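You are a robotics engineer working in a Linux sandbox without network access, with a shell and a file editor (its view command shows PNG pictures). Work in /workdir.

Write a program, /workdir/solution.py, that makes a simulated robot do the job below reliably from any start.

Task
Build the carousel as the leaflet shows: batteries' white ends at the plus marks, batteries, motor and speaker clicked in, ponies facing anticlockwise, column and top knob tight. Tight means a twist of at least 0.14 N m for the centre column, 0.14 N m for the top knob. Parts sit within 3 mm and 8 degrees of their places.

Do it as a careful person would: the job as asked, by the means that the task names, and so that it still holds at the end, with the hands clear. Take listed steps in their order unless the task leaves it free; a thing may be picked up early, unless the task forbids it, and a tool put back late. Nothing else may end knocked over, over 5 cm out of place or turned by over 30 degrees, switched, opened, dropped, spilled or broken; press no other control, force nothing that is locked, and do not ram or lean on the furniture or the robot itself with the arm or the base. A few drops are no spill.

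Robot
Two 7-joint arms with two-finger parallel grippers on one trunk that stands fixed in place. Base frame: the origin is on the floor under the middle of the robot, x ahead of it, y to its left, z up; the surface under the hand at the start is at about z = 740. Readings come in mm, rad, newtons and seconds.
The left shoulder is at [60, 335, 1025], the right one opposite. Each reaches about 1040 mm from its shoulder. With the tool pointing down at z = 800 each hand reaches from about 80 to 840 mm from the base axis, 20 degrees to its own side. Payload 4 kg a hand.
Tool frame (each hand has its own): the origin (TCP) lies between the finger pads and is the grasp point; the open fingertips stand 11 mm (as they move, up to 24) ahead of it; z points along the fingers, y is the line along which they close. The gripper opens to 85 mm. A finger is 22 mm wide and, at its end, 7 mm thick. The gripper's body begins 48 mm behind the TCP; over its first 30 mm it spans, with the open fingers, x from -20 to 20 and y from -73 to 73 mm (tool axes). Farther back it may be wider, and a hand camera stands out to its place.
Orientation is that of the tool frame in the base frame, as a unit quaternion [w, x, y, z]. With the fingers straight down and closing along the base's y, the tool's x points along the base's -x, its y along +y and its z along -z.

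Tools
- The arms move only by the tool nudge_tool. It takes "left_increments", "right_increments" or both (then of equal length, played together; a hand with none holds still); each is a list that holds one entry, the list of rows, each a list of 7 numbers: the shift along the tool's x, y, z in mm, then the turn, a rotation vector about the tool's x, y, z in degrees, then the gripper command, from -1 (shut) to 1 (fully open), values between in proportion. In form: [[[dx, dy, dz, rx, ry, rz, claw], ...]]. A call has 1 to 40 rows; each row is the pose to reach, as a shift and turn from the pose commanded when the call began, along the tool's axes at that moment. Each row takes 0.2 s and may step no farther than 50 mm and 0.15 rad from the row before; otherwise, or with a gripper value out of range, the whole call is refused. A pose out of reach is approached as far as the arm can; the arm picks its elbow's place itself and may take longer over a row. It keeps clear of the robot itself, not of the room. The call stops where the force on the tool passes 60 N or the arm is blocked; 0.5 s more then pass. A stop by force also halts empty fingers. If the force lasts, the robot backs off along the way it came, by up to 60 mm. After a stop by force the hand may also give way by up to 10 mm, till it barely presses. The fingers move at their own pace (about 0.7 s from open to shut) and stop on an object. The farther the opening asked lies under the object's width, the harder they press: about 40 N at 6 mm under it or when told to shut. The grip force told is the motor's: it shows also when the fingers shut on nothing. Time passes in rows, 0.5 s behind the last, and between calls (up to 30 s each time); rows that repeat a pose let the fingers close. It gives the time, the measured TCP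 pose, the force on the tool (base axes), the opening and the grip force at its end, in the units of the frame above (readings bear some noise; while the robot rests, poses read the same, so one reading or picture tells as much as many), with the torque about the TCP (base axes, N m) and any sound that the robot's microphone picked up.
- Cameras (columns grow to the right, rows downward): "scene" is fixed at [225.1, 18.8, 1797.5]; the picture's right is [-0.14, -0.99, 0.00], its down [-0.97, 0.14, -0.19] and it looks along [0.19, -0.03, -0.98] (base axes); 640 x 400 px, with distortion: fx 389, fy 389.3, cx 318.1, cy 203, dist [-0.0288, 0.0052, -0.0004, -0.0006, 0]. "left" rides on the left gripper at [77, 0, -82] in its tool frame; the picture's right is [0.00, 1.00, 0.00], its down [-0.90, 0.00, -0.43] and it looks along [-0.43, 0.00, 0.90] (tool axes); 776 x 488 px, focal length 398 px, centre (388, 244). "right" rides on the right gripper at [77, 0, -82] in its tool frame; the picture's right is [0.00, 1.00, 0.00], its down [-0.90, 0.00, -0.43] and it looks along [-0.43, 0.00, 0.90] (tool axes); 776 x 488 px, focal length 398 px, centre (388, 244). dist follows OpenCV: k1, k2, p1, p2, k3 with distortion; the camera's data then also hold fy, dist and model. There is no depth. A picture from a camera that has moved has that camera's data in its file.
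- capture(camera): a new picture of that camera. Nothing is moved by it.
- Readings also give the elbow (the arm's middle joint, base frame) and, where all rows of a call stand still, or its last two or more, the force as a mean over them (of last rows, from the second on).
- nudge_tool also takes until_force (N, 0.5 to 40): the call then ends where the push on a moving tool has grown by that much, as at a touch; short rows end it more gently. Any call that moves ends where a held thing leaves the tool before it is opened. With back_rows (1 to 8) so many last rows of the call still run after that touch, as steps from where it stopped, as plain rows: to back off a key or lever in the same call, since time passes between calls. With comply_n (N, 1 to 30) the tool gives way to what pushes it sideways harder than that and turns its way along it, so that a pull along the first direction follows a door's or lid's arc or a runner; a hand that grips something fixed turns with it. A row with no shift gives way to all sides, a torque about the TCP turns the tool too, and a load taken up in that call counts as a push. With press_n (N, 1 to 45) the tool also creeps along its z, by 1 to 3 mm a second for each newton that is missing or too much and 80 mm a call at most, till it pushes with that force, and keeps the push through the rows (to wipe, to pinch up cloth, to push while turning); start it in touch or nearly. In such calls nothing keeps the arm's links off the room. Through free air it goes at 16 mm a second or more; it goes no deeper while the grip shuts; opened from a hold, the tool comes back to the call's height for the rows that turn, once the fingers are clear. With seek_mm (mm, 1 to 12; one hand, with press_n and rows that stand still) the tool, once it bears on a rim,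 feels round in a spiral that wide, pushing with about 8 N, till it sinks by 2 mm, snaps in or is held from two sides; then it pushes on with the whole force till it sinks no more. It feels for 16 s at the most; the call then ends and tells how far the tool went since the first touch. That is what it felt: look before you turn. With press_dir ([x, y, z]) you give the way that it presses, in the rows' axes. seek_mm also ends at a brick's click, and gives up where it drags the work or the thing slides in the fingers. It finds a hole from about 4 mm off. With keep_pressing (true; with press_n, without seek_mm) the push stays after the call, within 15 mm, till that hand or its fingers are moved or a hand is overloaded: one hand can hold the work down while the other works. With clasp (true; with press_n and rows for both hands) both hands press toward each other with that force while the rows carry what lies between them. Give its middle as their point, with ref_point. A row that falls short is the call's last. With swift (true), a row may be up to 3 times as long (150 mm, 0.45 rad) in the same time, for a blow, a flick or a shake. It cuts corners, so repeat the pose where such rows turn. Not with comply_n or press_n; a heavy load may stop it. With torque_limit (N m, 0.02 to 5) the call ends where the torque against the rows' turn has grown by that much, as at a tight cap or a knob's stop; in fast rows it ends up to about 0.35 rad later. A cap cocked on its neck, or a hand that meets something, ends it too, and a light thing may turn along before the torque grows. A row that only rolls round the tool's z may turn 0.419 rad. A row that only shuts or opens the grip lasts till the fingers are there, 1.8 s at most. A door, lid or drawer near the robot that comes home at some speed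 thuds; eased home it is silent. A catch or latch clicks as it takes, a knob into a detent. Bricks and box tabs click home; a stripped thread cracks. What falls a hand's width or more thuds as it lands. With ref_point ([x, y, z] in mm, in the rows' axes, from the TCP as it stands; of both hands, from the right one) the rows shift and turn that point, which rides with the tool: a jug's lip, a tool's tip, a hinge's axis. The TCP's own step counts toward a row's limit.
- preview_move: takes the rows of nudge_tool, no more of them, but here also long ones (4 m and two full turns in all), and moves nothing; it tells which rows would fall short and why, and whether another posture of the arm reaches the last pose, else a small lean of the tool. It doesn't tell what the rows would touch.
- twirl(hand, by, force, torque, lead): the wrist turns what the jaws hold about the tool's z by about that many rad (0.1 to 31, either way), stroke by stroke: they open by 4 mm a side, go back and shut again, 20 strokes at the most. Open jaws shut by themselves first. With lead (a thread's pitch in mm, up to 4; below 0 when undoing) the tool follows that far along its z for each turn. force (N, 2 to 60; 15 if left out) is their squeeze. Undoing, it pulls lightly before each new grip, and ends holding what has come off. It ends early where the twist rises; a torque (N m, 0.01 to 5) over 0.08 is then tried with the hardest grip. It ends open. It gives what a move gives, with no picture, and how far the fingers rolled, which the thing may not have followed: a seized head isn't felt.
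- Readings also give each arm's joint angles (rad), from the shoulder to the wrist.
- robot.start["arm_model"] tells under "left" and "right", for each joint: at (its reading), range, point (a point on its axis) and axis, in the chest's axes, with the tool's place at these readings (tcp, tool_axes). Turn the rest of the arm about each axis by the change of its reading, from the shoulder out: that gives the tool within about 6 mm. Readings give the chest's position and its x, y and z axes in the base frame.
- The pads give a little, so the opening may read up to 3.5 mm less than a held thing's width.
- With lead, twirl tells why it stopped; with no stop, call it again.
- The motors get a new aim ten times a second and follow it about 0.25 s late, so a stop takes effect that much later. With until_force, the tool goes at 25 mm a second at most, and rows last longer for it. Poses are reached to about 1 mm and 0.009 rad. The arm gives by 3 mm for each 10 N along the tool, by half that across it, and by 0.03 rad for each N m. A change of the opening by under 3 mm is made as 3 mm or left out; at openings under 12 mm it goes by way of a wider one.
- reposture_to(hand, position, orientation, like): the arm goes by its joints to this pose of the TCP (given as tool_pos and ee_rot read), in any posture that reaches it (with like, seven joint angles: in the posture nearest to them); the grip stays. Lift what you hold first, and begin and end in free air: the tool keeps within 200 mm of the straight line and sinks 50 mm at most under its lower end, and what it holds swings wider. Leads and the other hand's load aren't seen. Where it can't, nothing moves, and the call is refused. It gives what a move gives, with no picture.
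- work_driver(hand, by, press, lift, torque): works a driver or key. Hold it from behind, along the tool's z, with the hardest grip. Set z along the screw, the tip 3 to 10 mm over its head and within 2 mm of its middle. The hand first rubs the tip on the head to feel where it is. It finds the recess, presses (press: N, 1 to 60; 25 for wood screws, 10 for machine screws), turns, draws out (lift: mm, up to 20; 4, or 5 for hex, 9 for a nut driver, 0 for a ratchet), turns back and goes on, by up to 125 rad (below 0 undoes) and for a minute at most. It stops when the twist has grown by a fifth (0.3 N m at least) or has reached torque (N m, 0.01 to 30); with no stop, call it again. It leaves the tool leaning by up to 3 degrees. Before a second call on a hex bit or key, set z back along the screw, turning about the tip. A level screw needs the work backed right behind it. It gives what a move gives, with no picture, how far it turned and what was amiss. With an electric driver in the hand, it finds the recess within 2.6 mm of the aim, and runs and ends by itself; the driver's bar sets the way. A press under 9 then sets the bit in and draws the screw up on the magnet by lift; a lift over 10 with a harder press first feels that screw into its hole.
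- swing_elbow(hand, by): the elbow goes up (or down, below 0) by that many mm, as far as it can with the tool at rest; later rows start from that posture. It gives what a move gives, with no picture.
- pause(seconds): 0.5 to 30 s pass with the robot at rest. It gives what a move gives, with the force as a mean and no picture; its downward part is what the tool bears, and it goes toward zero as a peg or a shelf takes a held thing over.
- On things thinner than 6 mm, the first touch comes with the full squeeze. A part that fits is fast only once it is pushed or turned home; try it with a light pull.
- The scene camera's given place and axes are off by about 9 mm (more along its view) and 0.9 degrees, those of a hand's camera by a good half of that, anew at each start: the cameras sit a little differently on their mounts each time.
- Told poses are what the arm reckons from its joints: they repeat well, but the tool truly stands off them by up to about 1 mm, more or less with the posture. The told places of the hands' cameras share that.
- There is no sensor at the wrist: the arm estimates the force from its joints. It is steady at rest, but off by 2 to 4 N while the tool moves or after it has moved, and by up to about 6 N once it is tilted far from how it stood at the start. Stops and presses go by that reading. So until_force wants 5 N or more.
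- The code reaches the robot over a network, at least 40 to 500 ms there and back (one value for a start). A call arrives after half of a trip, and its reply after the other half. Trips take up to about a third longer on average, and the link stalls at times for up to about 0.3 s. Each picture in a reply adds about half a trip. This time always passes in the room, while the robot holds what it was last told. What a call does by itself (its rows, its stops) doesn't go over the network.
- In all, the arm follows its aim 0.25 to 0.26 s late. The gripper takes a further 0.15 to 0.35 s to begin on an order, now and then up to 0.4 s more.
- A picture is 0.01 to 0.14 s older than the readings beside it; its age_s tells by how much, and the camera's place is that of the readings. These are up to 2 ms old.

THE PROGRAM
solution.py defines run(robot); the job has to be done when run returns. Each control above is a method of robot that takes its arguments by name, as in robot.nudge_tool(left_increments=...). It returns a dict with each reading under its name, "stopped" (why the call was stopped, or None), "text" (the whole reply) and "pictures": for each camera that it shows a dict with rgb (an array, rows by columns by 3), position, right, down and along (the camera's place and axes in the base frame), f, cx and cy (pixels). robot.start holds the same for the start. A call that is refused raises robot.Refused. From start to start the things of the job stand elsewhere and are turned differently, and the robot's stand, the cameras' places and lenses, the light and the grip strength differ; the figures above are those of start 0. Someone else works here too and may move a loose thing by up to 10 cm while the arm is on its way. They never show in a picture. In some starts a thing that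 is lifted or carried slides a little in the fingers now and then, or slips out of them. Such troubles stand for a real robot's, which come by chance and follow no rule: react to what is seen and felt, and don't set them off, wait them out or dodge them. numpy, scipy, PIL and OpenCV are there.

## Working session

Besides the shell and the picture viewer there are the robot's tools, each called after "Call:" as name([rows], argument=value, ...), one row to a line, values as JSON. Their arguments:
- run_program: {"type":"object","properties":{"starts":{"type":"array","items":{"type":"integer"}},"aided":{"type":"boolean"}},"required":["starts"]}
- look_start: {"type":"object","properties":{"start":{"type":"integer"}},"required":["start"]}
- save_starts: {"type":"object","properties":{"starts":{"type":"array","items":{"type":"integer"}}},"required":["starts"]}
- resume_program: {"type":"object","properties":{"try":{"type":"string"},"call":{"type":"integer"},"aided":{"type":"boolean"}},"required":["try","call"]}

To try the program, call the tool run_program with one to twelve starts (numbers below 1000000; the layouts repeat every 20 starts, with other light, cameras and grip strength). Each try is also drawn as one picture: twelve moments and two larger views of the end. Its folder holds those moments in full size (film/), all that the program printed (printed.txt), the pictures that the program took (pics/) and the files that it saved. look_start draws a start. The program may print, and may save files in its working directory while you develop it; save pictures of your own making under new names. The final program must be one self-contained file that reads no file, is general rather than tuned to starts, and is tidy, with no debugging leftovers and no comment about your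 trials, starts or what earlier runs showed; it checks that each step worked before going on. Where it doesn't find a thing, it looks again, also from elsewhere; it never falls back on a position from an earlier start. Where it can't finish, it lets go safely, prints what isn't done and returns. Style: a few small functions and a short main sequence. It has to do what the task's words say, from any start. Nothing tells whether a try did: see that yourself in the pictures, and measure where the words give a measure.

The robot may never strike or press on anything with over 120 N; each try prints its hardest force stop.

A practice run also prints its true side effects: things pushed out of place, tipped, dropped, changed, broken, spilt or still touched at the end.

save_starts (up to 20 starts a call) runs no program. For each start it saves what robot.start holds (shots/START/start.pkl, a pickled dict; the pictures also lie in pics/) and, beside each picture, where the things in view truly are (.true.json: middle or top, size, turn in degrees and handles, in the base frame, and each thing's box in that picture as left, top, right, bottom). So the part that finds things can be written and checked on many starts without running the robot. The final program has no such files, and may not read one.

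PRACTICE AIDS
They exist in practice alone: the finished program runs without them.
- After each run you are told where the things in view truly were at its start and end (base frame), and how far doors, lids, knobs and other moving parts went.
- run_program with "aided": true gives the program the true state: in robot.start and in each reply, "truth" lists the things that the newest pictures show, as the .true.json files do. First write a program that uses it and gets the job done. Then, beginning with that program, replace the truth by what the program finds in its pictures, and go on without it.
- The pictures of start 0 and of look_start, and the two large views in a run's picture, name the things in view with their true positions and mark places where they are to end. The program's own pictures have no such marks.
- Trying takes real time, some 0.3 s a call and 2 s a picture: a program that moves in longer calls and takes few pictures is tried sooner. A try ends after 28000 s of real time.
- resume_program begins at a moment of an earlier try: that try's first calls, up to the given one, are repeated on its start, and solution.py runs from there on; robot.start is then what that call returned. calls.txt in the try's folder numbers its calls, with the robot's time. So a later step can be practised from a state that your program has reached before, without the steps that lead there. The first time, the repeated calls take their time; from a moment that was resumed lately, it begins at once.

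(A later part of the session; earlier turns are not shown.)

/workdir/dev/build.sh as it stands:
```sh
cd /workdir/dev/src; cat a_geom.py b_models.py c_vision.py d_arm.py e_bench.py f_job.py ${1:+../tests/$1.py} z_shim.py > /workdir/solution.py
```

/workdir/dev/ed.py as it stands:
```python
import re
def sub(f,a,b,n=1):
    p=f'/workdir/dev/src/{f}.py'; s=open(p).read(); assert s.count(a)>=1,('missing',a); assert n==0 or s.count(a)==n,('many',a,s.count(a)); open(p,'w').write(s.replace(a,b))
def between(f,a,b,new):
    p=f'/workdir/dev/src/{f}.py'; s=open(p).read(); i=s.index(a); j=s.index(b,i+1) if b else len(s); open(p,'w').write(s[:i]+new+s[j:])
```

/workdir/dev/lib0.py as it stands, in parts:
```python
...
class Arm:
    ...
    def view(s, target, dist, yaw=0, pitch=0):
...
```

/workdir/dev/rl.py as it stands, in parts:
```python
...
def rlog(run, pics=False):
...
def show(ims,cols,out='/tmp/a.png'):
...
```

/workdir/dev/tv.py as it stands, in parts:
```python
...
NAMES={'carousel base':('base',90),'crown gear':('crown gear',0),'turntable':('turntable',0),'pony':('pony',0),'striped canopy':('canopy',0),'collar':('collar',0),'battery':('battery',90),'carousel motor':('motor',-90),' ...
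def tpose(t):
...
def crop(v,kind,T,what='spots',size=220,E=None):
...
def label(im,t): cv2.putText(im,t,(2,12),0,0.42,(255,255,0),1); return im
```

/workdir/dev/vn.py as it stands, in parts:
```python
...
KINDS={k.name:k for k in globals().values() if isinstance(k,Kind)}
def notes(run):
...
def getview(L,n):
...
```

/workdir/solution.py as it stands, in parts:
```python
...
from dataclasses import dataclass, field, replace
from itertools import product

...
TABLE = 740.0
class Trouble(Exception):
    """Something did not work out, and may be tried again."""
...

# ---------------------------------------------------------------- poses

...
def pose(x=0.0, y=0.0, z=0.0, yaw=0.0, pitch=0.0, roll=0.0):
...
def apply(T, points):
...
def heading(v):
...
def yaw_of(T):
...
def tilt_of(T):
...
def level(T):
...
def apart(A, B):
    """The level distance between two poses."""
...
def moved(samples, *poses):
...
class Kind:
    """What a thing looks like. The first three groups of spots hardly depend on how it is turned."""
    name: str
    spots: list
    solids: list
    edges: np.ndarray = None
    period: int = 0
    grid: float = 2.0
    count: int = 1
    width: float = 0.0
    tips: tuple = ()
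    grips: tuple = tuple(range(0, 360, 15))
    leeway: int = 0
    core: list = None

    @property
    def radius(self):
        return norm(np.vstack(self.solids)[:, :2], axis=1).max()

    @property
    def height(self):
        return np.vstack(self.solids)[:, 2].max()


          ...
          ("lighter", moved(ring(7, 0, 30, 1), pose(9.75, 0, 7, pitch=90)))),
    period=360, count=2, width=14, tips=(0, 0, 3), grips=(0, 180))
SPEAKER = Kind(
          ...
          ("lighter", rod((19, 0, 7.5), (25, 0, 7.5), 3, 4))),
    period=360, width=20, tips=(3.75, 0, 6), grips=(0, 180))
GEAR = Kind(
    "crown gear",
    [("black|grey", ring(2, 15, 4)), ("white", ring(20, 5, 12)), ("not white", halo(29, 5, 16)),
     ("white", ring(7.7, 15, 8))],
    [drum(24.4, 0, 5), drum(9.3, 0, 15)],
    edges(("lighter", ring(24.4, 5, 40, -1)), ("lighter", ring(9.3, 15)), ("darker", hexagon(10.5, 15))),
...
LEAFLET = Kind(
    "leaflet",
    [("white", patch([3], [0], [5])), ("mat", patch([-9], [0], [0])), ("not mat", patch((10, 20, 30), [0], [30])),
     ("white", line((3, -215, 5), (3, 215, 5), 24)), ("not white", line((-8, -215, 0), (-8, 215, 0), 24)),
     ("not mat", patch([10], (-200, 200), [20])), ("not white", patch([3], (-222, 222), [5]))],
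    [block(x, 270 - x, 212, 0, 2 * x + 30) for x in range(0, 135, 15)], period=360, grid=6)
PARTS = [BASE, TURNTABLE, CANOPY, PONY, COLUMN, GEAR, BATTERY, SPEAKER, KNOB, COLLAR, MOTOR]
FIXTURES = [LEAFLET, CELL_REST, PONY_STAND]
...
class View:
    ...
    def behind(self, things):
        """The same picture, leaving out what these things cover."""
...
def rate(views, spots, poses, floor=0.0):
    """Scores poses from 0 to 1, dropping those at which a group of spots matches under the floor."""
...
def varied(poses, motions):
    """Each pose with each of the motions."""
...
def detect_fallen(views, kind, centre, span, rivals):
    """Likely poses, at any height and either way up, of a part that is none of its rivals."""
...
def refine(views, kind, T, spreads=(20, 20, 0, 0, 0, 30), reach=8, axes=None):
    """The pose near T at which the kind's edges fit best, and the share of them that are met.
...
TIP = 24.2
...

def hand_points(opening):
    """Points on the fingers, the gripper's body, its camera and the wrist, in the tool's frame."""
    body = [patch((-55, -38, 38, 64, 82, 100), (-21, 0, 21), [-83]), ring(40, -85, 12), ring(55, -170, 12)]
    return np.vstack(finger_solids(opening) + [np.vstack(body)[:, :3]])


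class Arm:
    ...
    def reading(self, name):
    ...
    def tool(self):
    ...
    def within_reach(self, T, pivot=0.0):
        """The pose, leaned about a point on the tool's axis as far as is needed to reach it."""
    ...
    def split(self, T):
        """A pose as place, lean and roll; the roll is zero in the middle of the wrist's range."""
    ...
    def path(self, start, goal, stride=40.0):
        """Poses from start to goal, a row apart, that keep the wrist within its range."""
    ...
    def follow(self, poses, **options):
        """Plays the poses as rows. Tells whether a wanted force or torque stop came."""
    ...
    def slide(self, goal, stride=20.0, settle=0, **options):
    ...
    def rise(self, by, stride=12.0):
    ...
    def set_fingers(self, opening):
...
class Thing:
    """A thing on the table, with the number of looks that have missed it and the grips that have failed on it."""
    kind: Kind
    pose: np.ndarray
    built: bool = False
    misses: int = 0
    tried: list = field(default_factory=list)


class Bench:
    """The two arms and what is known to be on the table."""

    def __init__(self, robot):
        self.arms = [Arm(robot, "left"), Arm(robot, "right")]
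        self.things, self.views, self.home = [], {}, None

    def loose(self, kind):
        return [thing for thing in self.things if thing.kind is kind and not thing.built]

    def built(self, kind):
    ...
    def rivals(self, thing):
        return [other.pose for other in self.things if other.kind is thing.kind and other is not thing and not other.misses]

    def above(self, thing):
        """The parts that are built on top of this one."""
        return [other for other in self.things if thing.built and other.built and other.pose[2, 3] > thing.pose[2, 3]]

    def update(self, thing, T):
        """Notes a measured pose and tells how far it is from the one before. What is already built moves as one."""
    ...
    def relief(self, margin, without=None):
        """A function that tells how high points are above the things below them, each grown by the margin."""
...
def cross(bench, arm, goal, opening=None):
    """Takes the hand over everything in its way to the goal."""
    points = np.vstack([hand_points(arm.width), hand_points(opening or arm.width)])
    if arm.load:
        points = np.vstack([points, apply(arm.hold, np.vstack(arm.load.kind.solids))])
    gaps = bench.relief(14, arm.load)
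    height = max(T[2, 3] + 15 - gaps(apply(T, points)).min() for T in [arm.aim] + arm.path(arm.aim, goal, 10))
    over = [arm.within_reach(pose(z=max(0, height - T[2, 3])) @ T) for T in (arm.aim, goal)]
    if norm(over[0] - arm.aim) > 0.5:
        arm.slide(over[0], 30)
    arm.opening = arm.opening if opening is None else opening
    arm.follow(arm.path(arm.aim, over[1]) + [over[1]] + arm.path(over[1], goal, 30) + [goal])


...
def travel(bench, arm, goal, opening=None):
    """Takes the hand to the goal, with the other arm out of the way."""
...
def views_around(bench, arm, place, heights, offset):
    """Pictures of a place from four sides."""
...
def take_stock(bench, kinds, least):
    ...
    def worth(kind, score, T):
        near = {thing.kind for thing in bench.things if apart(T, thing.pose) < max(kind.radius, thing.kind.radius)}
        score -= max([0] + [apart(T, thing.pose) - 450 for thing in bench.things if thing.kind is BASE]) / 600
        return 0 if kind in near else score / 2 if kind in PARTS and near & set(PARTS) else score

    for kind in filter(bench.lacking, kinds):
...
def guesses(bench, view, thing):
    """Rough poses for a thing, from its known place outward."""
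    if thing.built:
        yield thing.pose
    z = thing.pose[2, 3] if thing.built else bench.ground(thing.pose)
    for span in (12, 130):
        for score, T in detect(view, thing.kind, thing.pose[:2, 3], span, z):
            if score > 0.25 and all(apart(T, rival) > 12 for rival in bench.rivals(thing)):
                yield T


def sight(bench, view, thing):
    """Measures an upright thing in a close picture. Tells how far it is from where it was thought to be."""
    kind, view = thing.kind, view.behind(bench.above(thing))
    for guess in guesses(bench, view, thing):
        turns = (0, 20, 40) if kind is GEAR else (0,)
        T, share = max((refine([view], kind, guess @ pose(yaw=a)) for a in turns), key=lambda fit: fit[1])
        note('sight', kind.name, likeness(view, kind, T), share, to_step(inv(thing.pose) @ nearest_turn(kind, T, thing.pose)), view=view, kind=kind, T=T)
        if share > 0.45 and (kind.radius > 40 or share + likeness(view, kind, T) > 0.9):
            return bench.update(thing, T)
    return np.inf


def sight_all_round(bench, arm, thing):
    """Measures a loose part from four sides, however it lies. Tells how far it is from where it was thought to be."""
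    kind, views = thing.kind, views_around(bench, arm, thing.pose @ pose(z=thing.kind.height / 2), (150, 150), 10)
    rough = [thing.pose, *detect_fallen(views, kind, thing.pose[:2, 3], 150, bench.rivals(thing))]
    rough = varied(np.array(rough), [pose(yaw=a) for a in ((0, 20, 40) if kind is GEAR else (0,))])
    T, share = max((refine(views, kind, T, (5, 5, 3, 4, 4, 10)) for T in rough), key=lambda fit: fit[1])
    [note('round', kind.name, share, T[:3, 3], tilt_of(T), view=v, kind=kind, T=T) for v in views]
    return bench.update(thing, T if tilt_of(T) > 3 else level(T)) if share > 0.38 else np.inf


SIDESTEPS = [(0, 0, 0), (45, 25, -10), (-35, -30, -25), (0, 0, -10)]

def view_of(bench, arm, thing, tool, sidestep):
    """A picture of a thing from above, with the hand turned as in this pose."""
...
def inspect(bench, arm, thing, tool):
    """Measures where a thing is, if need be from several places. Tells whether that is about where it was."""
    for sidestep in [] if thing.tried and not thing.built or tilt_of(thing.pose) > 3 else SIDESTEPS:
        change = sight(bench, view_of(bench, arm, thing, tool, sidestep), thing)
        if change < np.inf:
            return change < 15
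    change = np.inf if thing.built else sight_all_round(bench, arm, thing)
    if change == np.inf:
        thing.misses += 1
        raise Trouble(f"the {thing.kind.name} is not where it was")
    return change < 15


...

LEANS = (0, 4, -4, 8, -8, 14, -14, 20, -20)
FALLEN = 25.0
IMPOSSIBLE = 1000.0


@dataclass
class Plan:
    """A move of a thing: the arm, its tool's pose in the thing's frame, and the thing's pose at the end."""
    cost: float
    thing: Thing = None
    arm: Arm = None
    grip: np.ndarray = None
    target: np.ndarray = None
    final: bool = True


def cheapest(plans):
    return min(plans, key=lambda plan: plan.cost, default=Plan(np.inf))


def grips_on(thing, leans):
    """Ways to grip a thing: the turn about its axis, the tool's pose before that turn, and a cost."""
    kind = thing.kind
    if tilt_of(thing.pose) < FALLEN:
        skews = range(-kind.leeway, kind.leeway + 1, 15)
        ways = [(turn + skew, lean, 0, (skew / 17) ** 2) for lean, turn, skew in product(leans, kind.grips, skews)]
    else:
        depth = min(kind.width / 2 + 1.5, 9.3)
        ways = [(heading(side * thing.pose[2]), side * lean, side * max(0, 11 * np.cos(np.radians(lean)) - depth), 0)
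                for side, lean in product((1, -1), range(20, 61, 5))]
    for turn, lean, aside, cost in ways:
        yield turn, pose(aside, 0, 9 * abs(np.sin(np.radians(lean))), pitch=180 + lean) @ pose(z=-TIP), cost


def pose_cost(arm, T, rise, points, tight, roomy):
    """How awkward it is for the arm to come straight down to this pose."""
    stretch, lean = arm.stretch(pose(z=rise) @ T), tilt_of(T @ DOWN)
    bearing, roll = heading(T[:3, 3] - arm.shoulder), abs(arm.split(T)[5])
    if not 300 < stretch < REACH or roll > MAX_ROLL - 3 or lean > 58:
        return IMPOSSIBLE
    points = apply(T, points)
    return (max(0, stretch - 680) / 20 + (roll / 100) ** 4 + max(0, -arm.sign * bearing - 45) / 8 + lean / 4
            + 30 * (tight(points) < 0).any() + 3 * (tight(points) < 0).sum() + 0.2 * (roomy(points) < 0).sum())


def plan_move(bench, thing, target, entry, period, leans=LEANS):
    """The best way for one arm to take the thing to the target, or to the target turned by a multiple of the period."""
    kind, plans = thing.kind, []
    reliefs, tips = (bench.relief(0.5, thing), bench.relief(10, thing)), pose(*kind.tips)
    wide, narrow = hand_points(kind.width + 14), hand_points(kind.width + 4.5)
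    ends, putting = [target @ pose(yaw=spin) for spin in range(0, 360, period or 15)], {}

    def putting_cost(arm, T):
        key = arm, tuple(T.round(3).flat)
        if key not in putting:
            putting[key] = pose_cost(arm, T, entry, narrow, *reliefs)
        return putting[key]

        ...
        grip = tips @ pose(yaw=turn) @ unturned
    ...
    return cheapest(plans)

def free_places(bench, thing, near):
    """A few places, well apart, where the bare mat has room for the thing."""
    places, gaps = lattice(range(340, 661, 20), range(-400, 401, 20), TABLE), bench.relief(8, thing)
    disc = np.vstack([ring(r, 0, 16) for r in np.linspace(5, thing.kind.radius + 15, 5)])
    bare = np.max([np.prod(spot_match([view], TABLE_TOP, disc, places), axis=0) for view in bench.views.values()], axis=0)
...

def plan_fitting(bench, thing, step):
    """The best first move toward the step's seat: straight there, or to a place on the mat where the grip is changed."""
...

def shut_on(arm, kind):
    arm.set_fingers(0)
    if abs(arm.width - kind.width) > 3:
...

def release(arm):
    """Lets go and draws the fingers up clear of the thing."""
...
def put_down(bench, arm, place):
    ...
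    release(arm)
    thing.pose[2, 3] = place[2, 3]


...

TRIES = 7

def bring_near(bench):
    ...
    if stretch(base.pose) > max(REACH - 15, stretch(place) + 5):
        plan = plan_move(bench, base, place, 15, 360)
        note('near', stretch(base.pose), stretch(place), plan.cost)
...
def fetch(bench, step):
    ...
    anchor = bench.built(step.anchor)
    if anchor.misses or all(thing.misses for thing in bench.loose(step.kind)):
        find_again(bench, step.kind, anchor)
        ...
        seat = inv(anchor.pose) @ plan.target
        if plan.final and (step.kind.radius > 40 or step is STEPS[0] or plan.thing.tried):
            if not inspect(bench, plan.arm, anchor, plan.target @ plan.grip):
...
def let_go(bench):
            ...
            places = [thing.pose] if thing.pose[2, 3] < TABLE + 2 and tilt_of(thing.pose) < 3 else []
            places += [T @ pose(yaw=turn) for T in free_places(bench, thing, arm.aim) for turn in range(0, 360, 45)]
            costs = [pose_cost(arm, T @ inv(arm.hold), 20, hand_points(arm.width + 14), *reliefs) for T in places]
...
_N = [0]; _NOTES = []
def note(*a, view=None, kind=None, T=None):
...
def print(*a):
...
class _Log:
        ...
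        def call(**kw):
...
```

View /tmp/a.png

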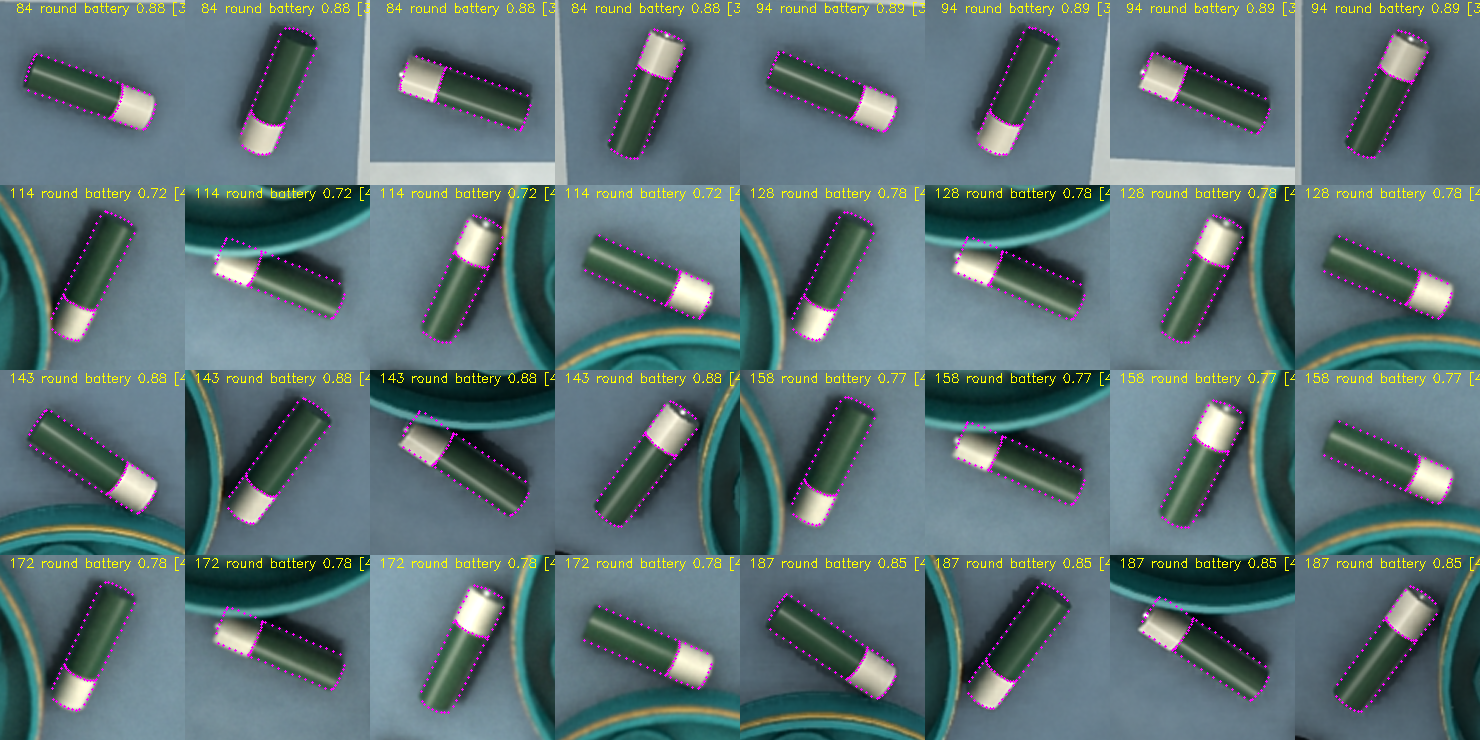

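```bash
cd /workdir/dev; cat > /tmp/e6.py <<'EOF'
from ed import *
sub('b_models','''    leeway: int = 0
''','''    leeway: int = 0
    spare_grips: tuple = ()
''')
sub('b_models','width=14, tips=(0, 0, 3), grips=(0, 180))','width=14, tips=(0, 0, 3), grips=(0, 180),\n    spare_grips=((-17, 0, 14), (17, 0, 14), (0, 90, 49)))')
sub('b_models','width=20, tips=(3.75, 0, 6), grips=(0, 180))','width=20, tips=(3.75, 0, 6), grips=(0, 180), spare_grips=((-9, 0, 20), (9, 0, 20), (4, 90, 34)))')
between('e_bench','    """A thing on the table, with','\n\nclass Bench','''    """A thing on the table, with the number of looks that have missed it and the grips that have failed on it."""
    kind: Kind
    pose: np.ndarray
    built: bool = False
    handled: bool = False
    misses: int = 0
    failed: list = field(default_factory=list)

    @property
    def fallen(self):
        return tilt_of(self.pose) > 25
''')
sub('e_bench','return [other.pose for other in self.things if other.kind is thing.kind and other is not thing and not other.misses]',
 'return [other for other in self.things\n                if other.kind is thing.kind and other is not thing and (other.built or not other.misses)]')
sub('e_bench','all(apart(T, rival) > 12 for rival in bench.rivals(thing))','all(apart(T, rival.pose) > 12 for rival in bench.rivals(thing))')
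sub('e_bench','view.behind(bench.above(thing))','view.behind(bench.above(thing) + [other for other in bench.rivals(thing) if other.built])')
sub('e_bench','''    arm.follow(arm.path(arm.aim, over[1]) + [over[1]] + arm.path(over[1], goal, 30) + [goal])''',
'''    arm.follow(arm.path(arm.aim, over[1], stride) + [over[1]] + arm.path(over[1], goal, 0.75 * stride) + [goal])''')
sub('e_bench','arm.slide(over[0], 30)','arm.slide(over[0], 0.75 * stride)')
sub('e_bench','    gaps = bench.relief(14, arm.load)\n','    gaps, stride = bench.relief(14, arm.load), 20 if arm.load else 40\n')
sub('e_bench','''        return 0 if kind in near else score / 2 if kind in PARTS and near & set(PARTS) else score
''','''        printed = any((inv(leaflet.pose) @ T)[0, 3] > 15 for leaflet in bench.loose(LEAFLET))
        return 0 if kind in near else score / 2 if kind in PARTS and (near & set(PARTS) or printed) else score
''')
between('e_bench','def sight_all_round','SIDESTEPS =','''def sight_all_round(bench, views, thing):
    """Measures a loose part, however it lies, in pictures from four sides. Tells how far it has moved."""
    def worth(fit):
        colours = [rate(views, spots, fit[0][None])[1][0] for spots in (kind.spots, kind.core or kind.spots)]
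        return fit[1] + max(colours) / 2

    kind, rivals = thing.kind, bench.rivals(thing)
    views = [view.behind(rivals) for view in views]
    rough = [thing.pose] + [T for view in views for T in islice(guesses(bench, view, thing), 1)]
    rough.extend(detect_fallen(views, kind, thing.pose[:2, 3], 150, [rival.pose for rival in rivals]))
    rough = varied(np.array(rough), [pose(yaw=a) for a in ((0, 20, 40) if kind is GEAR else (0,))])
    T, share = max((refine(views, kind, T, (5, 5, 3, 4, 4, 10), reach) for T in rough for reach in (8, 14)), key=worth)
    [note('round', kind.name, share, worth((T, share)), T[:3, 3], tilt_of(T), view=v, kind=kind, T=T) for v in views]
    return bench.update(thing, T if tilt_of(T) > 3 else level(T)) if worth((T, share)) > 0.55 else np.inf


''')
between('e_bench','    for sidestep in [] if thing.tried','    if change == np.inf','''    as_it_was = thing.built or not thing.handled and not thing.misses and tilt_of(thing.pose) < 3
    change = np.inf
    for sidestep in SIDESTEPS * int(as_it_was):
        if change == np.inf:
            change = sight(bench, view_of(bench, arm, thing, tool, sidestep), thing)
    if change == np.inf and not thing.built:
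        middle, heights = thing.pose @ pose(z=thing.kind.height / 2), (150, 210 if thing.misses else 150)
        change = sight_all_round(bench, views_around(bench, arm, middle, heights, 10), thing)
''')
sub('a_geom','from itertools import product','from itertools import islice, product')
between('f_job','LEANS =','def pose_cost','''LEANS = (0, 4, -4, 8, -8, 14, -14, 20, -20)
IMPOSSIBLE = 1000.0


@dataclass
class Plan:
    """A move of a thing: the arm, its tool's pose in the thing's frame, the width gripped and the pose at the end."""
    cost: float
    thing: Thing = None
    arm: Arm = None
    grip: np.ndarray = None
    width: float = 0.0
    target: np.ndarray = None
    final: bool = False


def cheapest(plans):
    return min(plans, key=lambda plan: plan.cost, default=Plan(np.inf))


def dearer(plan, by):
    return replace(plan, cost=plan.cost + by)


def opening_for(thing, width):
    """A part that has been handled is measured from all sides, and may lie in a tight spot."""
    return width + (7 if thing.handled else 14)


def grips_on(thing, step):
    """Ways to grip a thing for a step, or just to shift it: the tool's pose in its frame, the width and a cost."""
    def grip(turn, lean, along=0.0, aside=0.0):
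        tips = pose(*kind.tips) @ pose(along, 0, 9 * abs(np.sin(np.radians(lean))), turn)
        return tips @ pose(aside, pitch=180 + lean) @ pose(z=-TIP)

    kind = thing.kind
    if thing.fallen:
        for side, lean in product((1, -1), range(20, 91, 5)):
            raised = 11 * np.cos(np.radians(lean)) - min(kind.width / 2 + 1.5, 9.3)
            yield grip(heading(side * thing.pose[2]), side * lean, aside=side * raised), kind.width, 0
        return
    for lean in [0] if step and step.fastening == "screw" else LEANS:
        for turn, skew in product(kind.grips, range(-kind.leeway, kind.leeway + 1, 15)):
            yield grip(turn + skew, lean), kind.width, (skew / 17) ** 2
        for (along, turn, width), flip in product(() if step else kind.spare_grips, (0, 180)):
            yield grip(turn + flip, lean, along), width, 3


''')
between('f_job','def plan_move','def free_places','''def plan_move(bench, thing, target, step=None):
    """The best way for one arm to take the thing to the target, or to a pose that looks the same."""
    def putting_cost(arm, T, width):
        key = arm, width, tuple(T.round(3).flat)
        if key not in known:
            known[key] = pose_cost(arm, T, step.entry if step else 15, hand_points(width + 4.5), *reliefs)
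        return known[key]

    reliefs, known, plans = (bench.relief(0.5, thing), bench.relief(10, thing)), {}, []
    ends = [target @ pose(yaw=spin) for spin in range(0, 360 if tilt_of(target) < 3 else 1, thing.kind.period or 15)]
    for arm, (grip, width, cost) in product(bench.arms, grips_on(thing, step)):
        cost += pose_cost(arm, thing.pose @ grip, 25, hand_points(opening_for(thing, width)), *reliefs)
        for change in [pose(z=-TIP) @ inv(grip) @ failed @ pose(z=TIP) for failed in thing.failed]:
            cost += 9 * (abs(change[1, 1]) > 0.85 and norm(change[:3, 3]) < 8)
        if cost < IMPOSSIBLE:
            plans += [Plan(cost + putting_cost(arm, end @ grip, width), thing, arm, grip, width, end, bool(step))
                      for end in ends]
    return cheapest(plans)


''')
sub('f_job','def free_places(bench, thing, near):','def free_places(bench, thing, near, radius):')
sub('f_job','np.linspace(5, thing.kind.radius + 15, 5)','np.linspace(5, radius + 15, 5)')
sub('f_job','free_places(bench, thing, arm.aim)','free_places(bench, thing, arm.aim, thing.kind.radius)')
between('f_job','def plan_fitting','# ------','''def plan_relays(bench, thing, step, seat):
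    """Moves that stand the thing on the mat, where it can be gripped anew for the step."""
    start = thing.pose
    for place in free_places(bench, thing, pose(480), thing.kind.radius):
        for turn in range(0, thing.kind.period or 1, 60):
            first = plan_move(bench, thing, place @ pose(yaw=yaw_of(start) + turn))
            if first.cost < IMPOSSIBLE:
                thing.pose = first.target
                second, thing.pose = plan_move(bench, thing, seat, step), start
                yield dearer(first, second.cost + 10)


def plan_layings(bench, thing):
    """Moves that lay a fallen thing crosswise in the open, where it is easy to stand up."""
    lying = pose(-thing.kind.height / 2, pitch=90) @ pose(yaw=180 - heading(thing.pose[2]))
    height = -apply(lying, np.vstack(thing.kind.solids))[:, 2].min()
    for place, turn in product(free_places(bench, thing, pose(520), thing.kind.height / 2 - 10), (90, -90)):
        yield dearer(plan_move(bench, thing, place @ pose(z=height, yaw=turn) @ lying), 55)


def plan_fitting(bench, thing, step):
    """The best first move toward the step's seat: straight there, or by way of the mat."""
    seat = bench.built(step.anchor).pose @ step.seat
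    plan = Plan(np.inf) if thing.fallen else plan_move(bench, thing, seat, step)
    if plan.cost > 22:
        plan = cheapest([plan, *plan_relays(bench, thing, step, seat)])
    return cheapest([plan, *plan_layings(bench, thing)]) if thing.fallen else plan


def plan_step(bench, step):
    """The best first move for the handiest part that the step can use. One that has been handled is seen to first."""
    things = bench.loose(step.kind)
    plan = cheapest(dearer(plan_fitting(bench, thing, step), 80 * thing.misses - 45 * thing.handled) for thing in things)
    if plan.cost > IMPOSSIBLE / 2:
        for thing in things:
            thing.misses += 2
        raise Trouble(f"no {step.kind.name} was found within reach")
    return plan


''')
between('f_job','def shut_on','def release','''def shut_on(arm, kind, width):
    arm.set_fingers(0)
    if abs(arm.width - width) > 3:
        raise Trouble(f"the fingers missed the {kind.name}")


def pick(bench, plan):
    arm, thing, kind = plan.arm, plan.thing, plan.thing.kind
    goal, opening = thing.pose @ plan.grip, max(13, opening_for(thing, plan.width))
    top = apply(thing.pose, np.vstack(kind.solids))[:, 2].max()
    thing.handled, failed, thing.failed = True, thing.failed, thing.failed + [plan.grip]
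    arm.set_fingers(opening)
    travel(bench, arm, arm.within_reach(pose(z=top + 8 - apply(goal, hand_points(opening))[:, 2].min()) @ goal))
    if arm.slide(goal, 5, settle=1, until_force=10) and arm.tool[2, 3] > goal[2, 3] + 3:
        raise Trouble(f"the fingers met something beside the {kind.name}")
    shut_on(arm, kind, plan.width)
    arm.load, arm.hold, arm.clicked, thing.failed = thing, inv(plan.grip), False, failed
    note('gripped', kind.name, arm.width, arm.reading('grasp_force'))
    arm.rise(22, 8)


''')
sub('f_job','thing.handled, failed, thing.failed = True, thing.failed, thing.failed + [plan.grip]','thing.handled = True\n    thing.failed.append(plan.grip)')
sub('f_job','thing, inv(plan.grip), False, failed','thing, inv(plan.grip), False, []')
sub('f_job','    thing.pose[2, 3] = place[2, 3]\n','    thing.pose = place\n')
sub('f_job','        shut_on(arm, kind)\n','        shut_on(arm, kind, kind.width)\n')
sub('f_job','plan_move(bench, base, place, 15, 360)','plan_move(bench, base, place)')
sub('f_job','or plan.thing.tried):','or plan.thing.handled):')
sub('f_job','all(thing.misses for thing in bench.loose(step.kind))','all(thing.misses > 1 for thing in bench.loose(step.kind))')
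sub('f_job','TRIES = 7','TRIES = 9')
sub('d_arm','def hand_points(opening):','@cache\ndef hand_points(opening):')
sub('a_geom','from itertools import','from functools import cache\nfrom itertools import')
EOF
PYTHONPATH=. python /tmp/e6.py; sh build.sh; grep -n "tried\|FALLEN" src/*; cat > lint.py <<'EOF'
import ast,builtins
src=open('/workdir/solution.py').read(); t=ast.parse(src)
names={n.id for n in ast.walk(t) if isinstance(n,ast.Name) and isinstance(n.ctx,ast.Load)}
defs={n.id for n in ast.walk(t) if isinstance(n,ast.Name) and not isinstance(n.ctx,ast.Load)}|{n.name for n in ast.walk(t) if isinstance(n,(ast.FunctionDef,ast.ClassDef,ast.ExceptHandler))}|{n.arg for n in ast.walk(t) if isinstance(n,ast.arg)}|{(n.asname or n.name) for n in ast.walk(t) if isinstance(n,ast.alias)}
attrs={n.attr for n in ast.walk(t) if isinstance(n,ast.Attribute)}
print('undefined',names-defs-set(dir(builtins))); print('unused',defs-names-attrs)
print('long',[i+1 for i,l in enumerate(src.split('\n')) if len(l)>120 and 'note(' not in l])
EOF
python lint.py
cat > t_round.py <<'EOF'
# t_round.py run call,call.. : the all-round measurement on logged views, with the true rivals
from vn import *
os.chdir('/tmp/fake'); _crop=crop
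exec(open('/workdir/solution.py').read()); print=_print; KINDS={k.name:k for k in PARTS+FIXTURES}
ims=[]
for arg in sys.argv[1:]:
  run,calls=arg.split(':'); L=rlog(run); N=notes(run)
  for c in map(int,calls.split(',')):
    ns=[n for n in N if n[0].split()[:2]==[str(c),'round']]; V=[getview(L,n) for n in ns]; kind=KINDS[ns[0][5]]
    tr={tuple(t['centre']):t for n in ns for t in L[n[1]][2]['truth'] if NAMES.get(t['name'],[0])[0]==kind.name}.values()
    ctr=np.mean([apply(v.tool,(0,0,150)) for v in V],0); me=min([t for t in tr if t['tilt']>4 or kind.count==1] or [None],key=lambda t:t and norm(t['centre'][:2]-ctr[:2]))
    b=Bench(types.SimpleNamespace(start=L[0][2])); thing=Thing(kind,pose(*ctr[:2],TABLE))
    b.things=[thing]+[Thing(kind,tpose(t)[1]) for t in tr if t is not me and t['tilt']<15]
    t0=time.time(); _N[0]=c; ch=sight_all_round(b,V,thing); print(open('notes.txt').read().split('\n')[-2],'%.0fs'%(time.time()-t0),ch<np.inf,apply(thing.pose,(0,0,kind.height/2)).round(),[(t['centre'],t['tilt']) for t in tr if t['tilt']>4])
    if ch<np.inf: ims+=[label(crop(v,kind,thing.pose,'edges',185),str(c)) for v in V]
show(ims,8)
EOF
python t_round.py 026_start12:404,414,441,457,480,593,629,640,659,939 026_start18:307
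```

```text
src/a_geom.py:21:    """Something did not work out, and may be tried again."""
undefined set()
unused {'_tb', '_', 'debug_hold', '__getattr__'}
long [312, 332, 343, 598, 628, 1160, 1200, 1399, 1450, 1492, 1508]Traceback (most recent call last):
  File "/workdir/dev/t_round.py", line 14, in <module>
    t0=time.time(); _N[0]=c; ch=sight_all_round(b,V,thing); print(open('notes.txt').read().split('\n')[-2],'%.0fs'%(time.time()-t0),ch<np.inf,apply(thing.pose,(0,0,kind.height/2)).round(),[(t['centre'],t['tilt']) for t in tr if t['tilt']>4])
                                ~~~~~~~~~~~~~~~^^^^^^^^^^^
  File "<string>", line 1045, in sight_all_round
  File "<string>", line 1492, in note
AttributeError: 'View' object has no attribute 'n'
```

View /tmp/a.png

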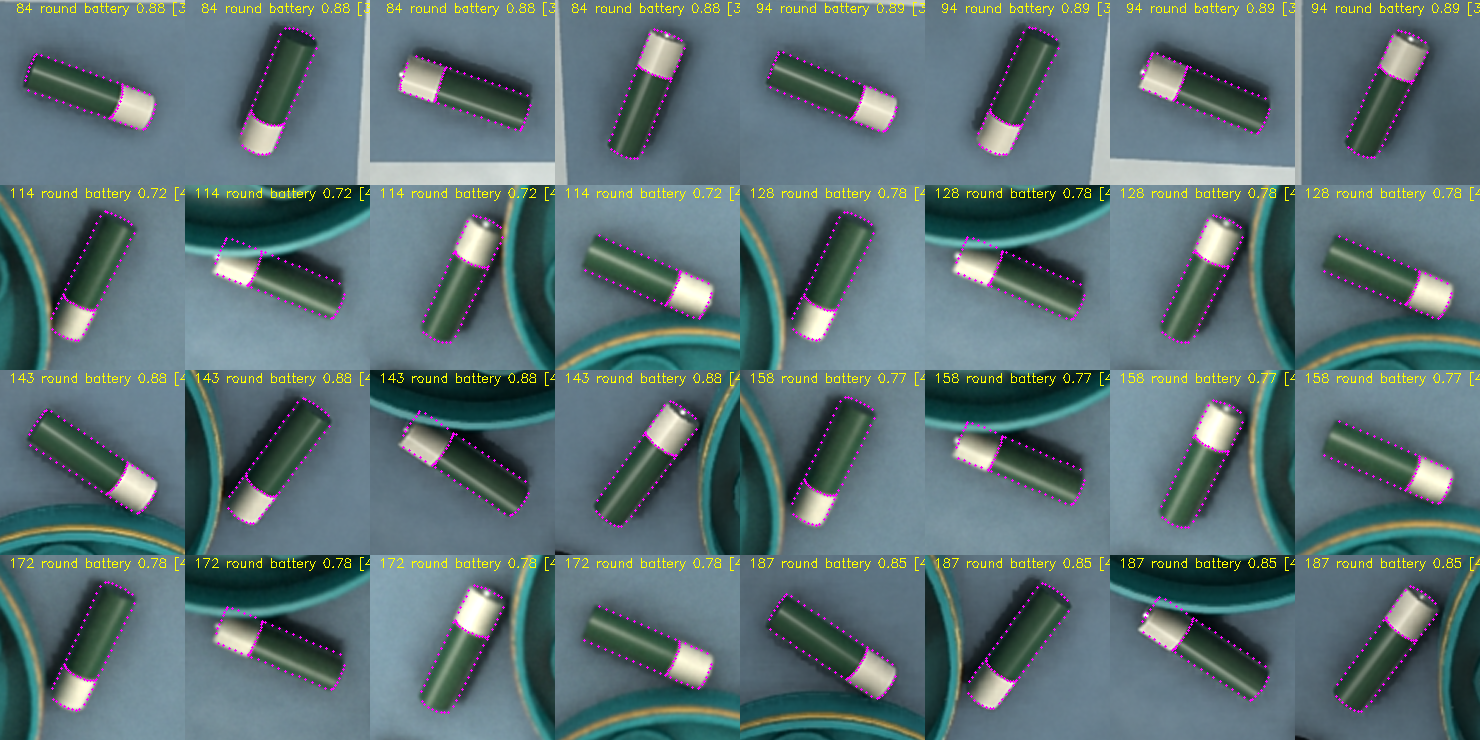

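```bash
cd /workdir/dev; ls; wc -l src/*; cat build.sh; cat t_round.py
```

```text
build.sh
colstat.py
data.py
ed.py
g1.pkl
geo.py
geo2.py
lg.py
lib0.py
lint.py
mfit.py
mont.py
pfit.py
refit.py
replay.py
rl.py
sift_cal.py
slides.py
src
src_015
src_020
src_025
t_bat.py
t_cal.py
t_det.py
t_fake.py
t_fall.py
t_hold.py
t_mom.py
t_pre.py
t_round.py
t_shots.py
tests
tv.py
vn.py
   90 src/a_geom.py
  325 src/b_models.py
  258 src/c_vision.py
  120 src/d_arm.py
  281 src/e_bench.py
  406 src/f_job.py
   43 src/z_shim.py
 1523 total
cd /workdir/dev/src; cat a_geom.py b_models.py c_vision.py d_arm.py e_bench.py f_job.py ${1:+../tests/$1.py} z_shim.py > /workdir/solution.py
# t_round.py run call,call.. : the all-round measurement on logged views, with the true rivals
from vn import *
os.chdir('/tmp/fake'); _crop=crop
exec(open('/workdir/solution.py').read()); print=_print; KINDS={k.name:k for k in PARTS+FIXTURES}
ims=[]
for arg in sys.argv[1:]:
  run,calls=arg.split(':'); L=rlog(run); N=notes(run)
  for c in map(int,calls.split(',')):
    ns=[n for n in N if n[0].split()[:2]==[str(c),'round']]; V=[getview(L,n) for n in ns]; kind=KINDS[ns[0][5]]
    tr={tuple(t['centre']):t for n in ns for t in L[n[1]][2]['truth'] if NAMES.get(t['name'],[0])[0]==kind.name}.values()
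    ctr=np.mean([apply(v.tool,(0,0,150)) for v in V],0); me=min([t for t in tr if t['tilt']>4 or kind.count==1] or [None],key=lambda t:t and norm(t['centre'][:2]-ctr[:2]))
    b=Bench(types.SimpleNamespace(start=L[0][2])); thing=Thing(kind,pose(*ctr[:2],TABLE))
    b.things=[thing]+[Thing(kind,tpose(t)[1]) for t in tr if t is not me and t['tilt']<15]
    t0=time.time(); _N[0]=c; ch=sight_all_round(b,V,thing); print(open('notes.txt').read().split('\n')[-2],'%.0fs'%(time.time()-t0),ch<np.inf,apply(thing.pose,(0,0,kind.height/2)).round(),[(t['centre'],t['tilt']) for t in tr if t['tilt']>4])
    if ch<np.inf: ims+=[label(crop(v,kind,thing.pose,'edges',185),str(c)) for v in V]
show(ims,8)
```

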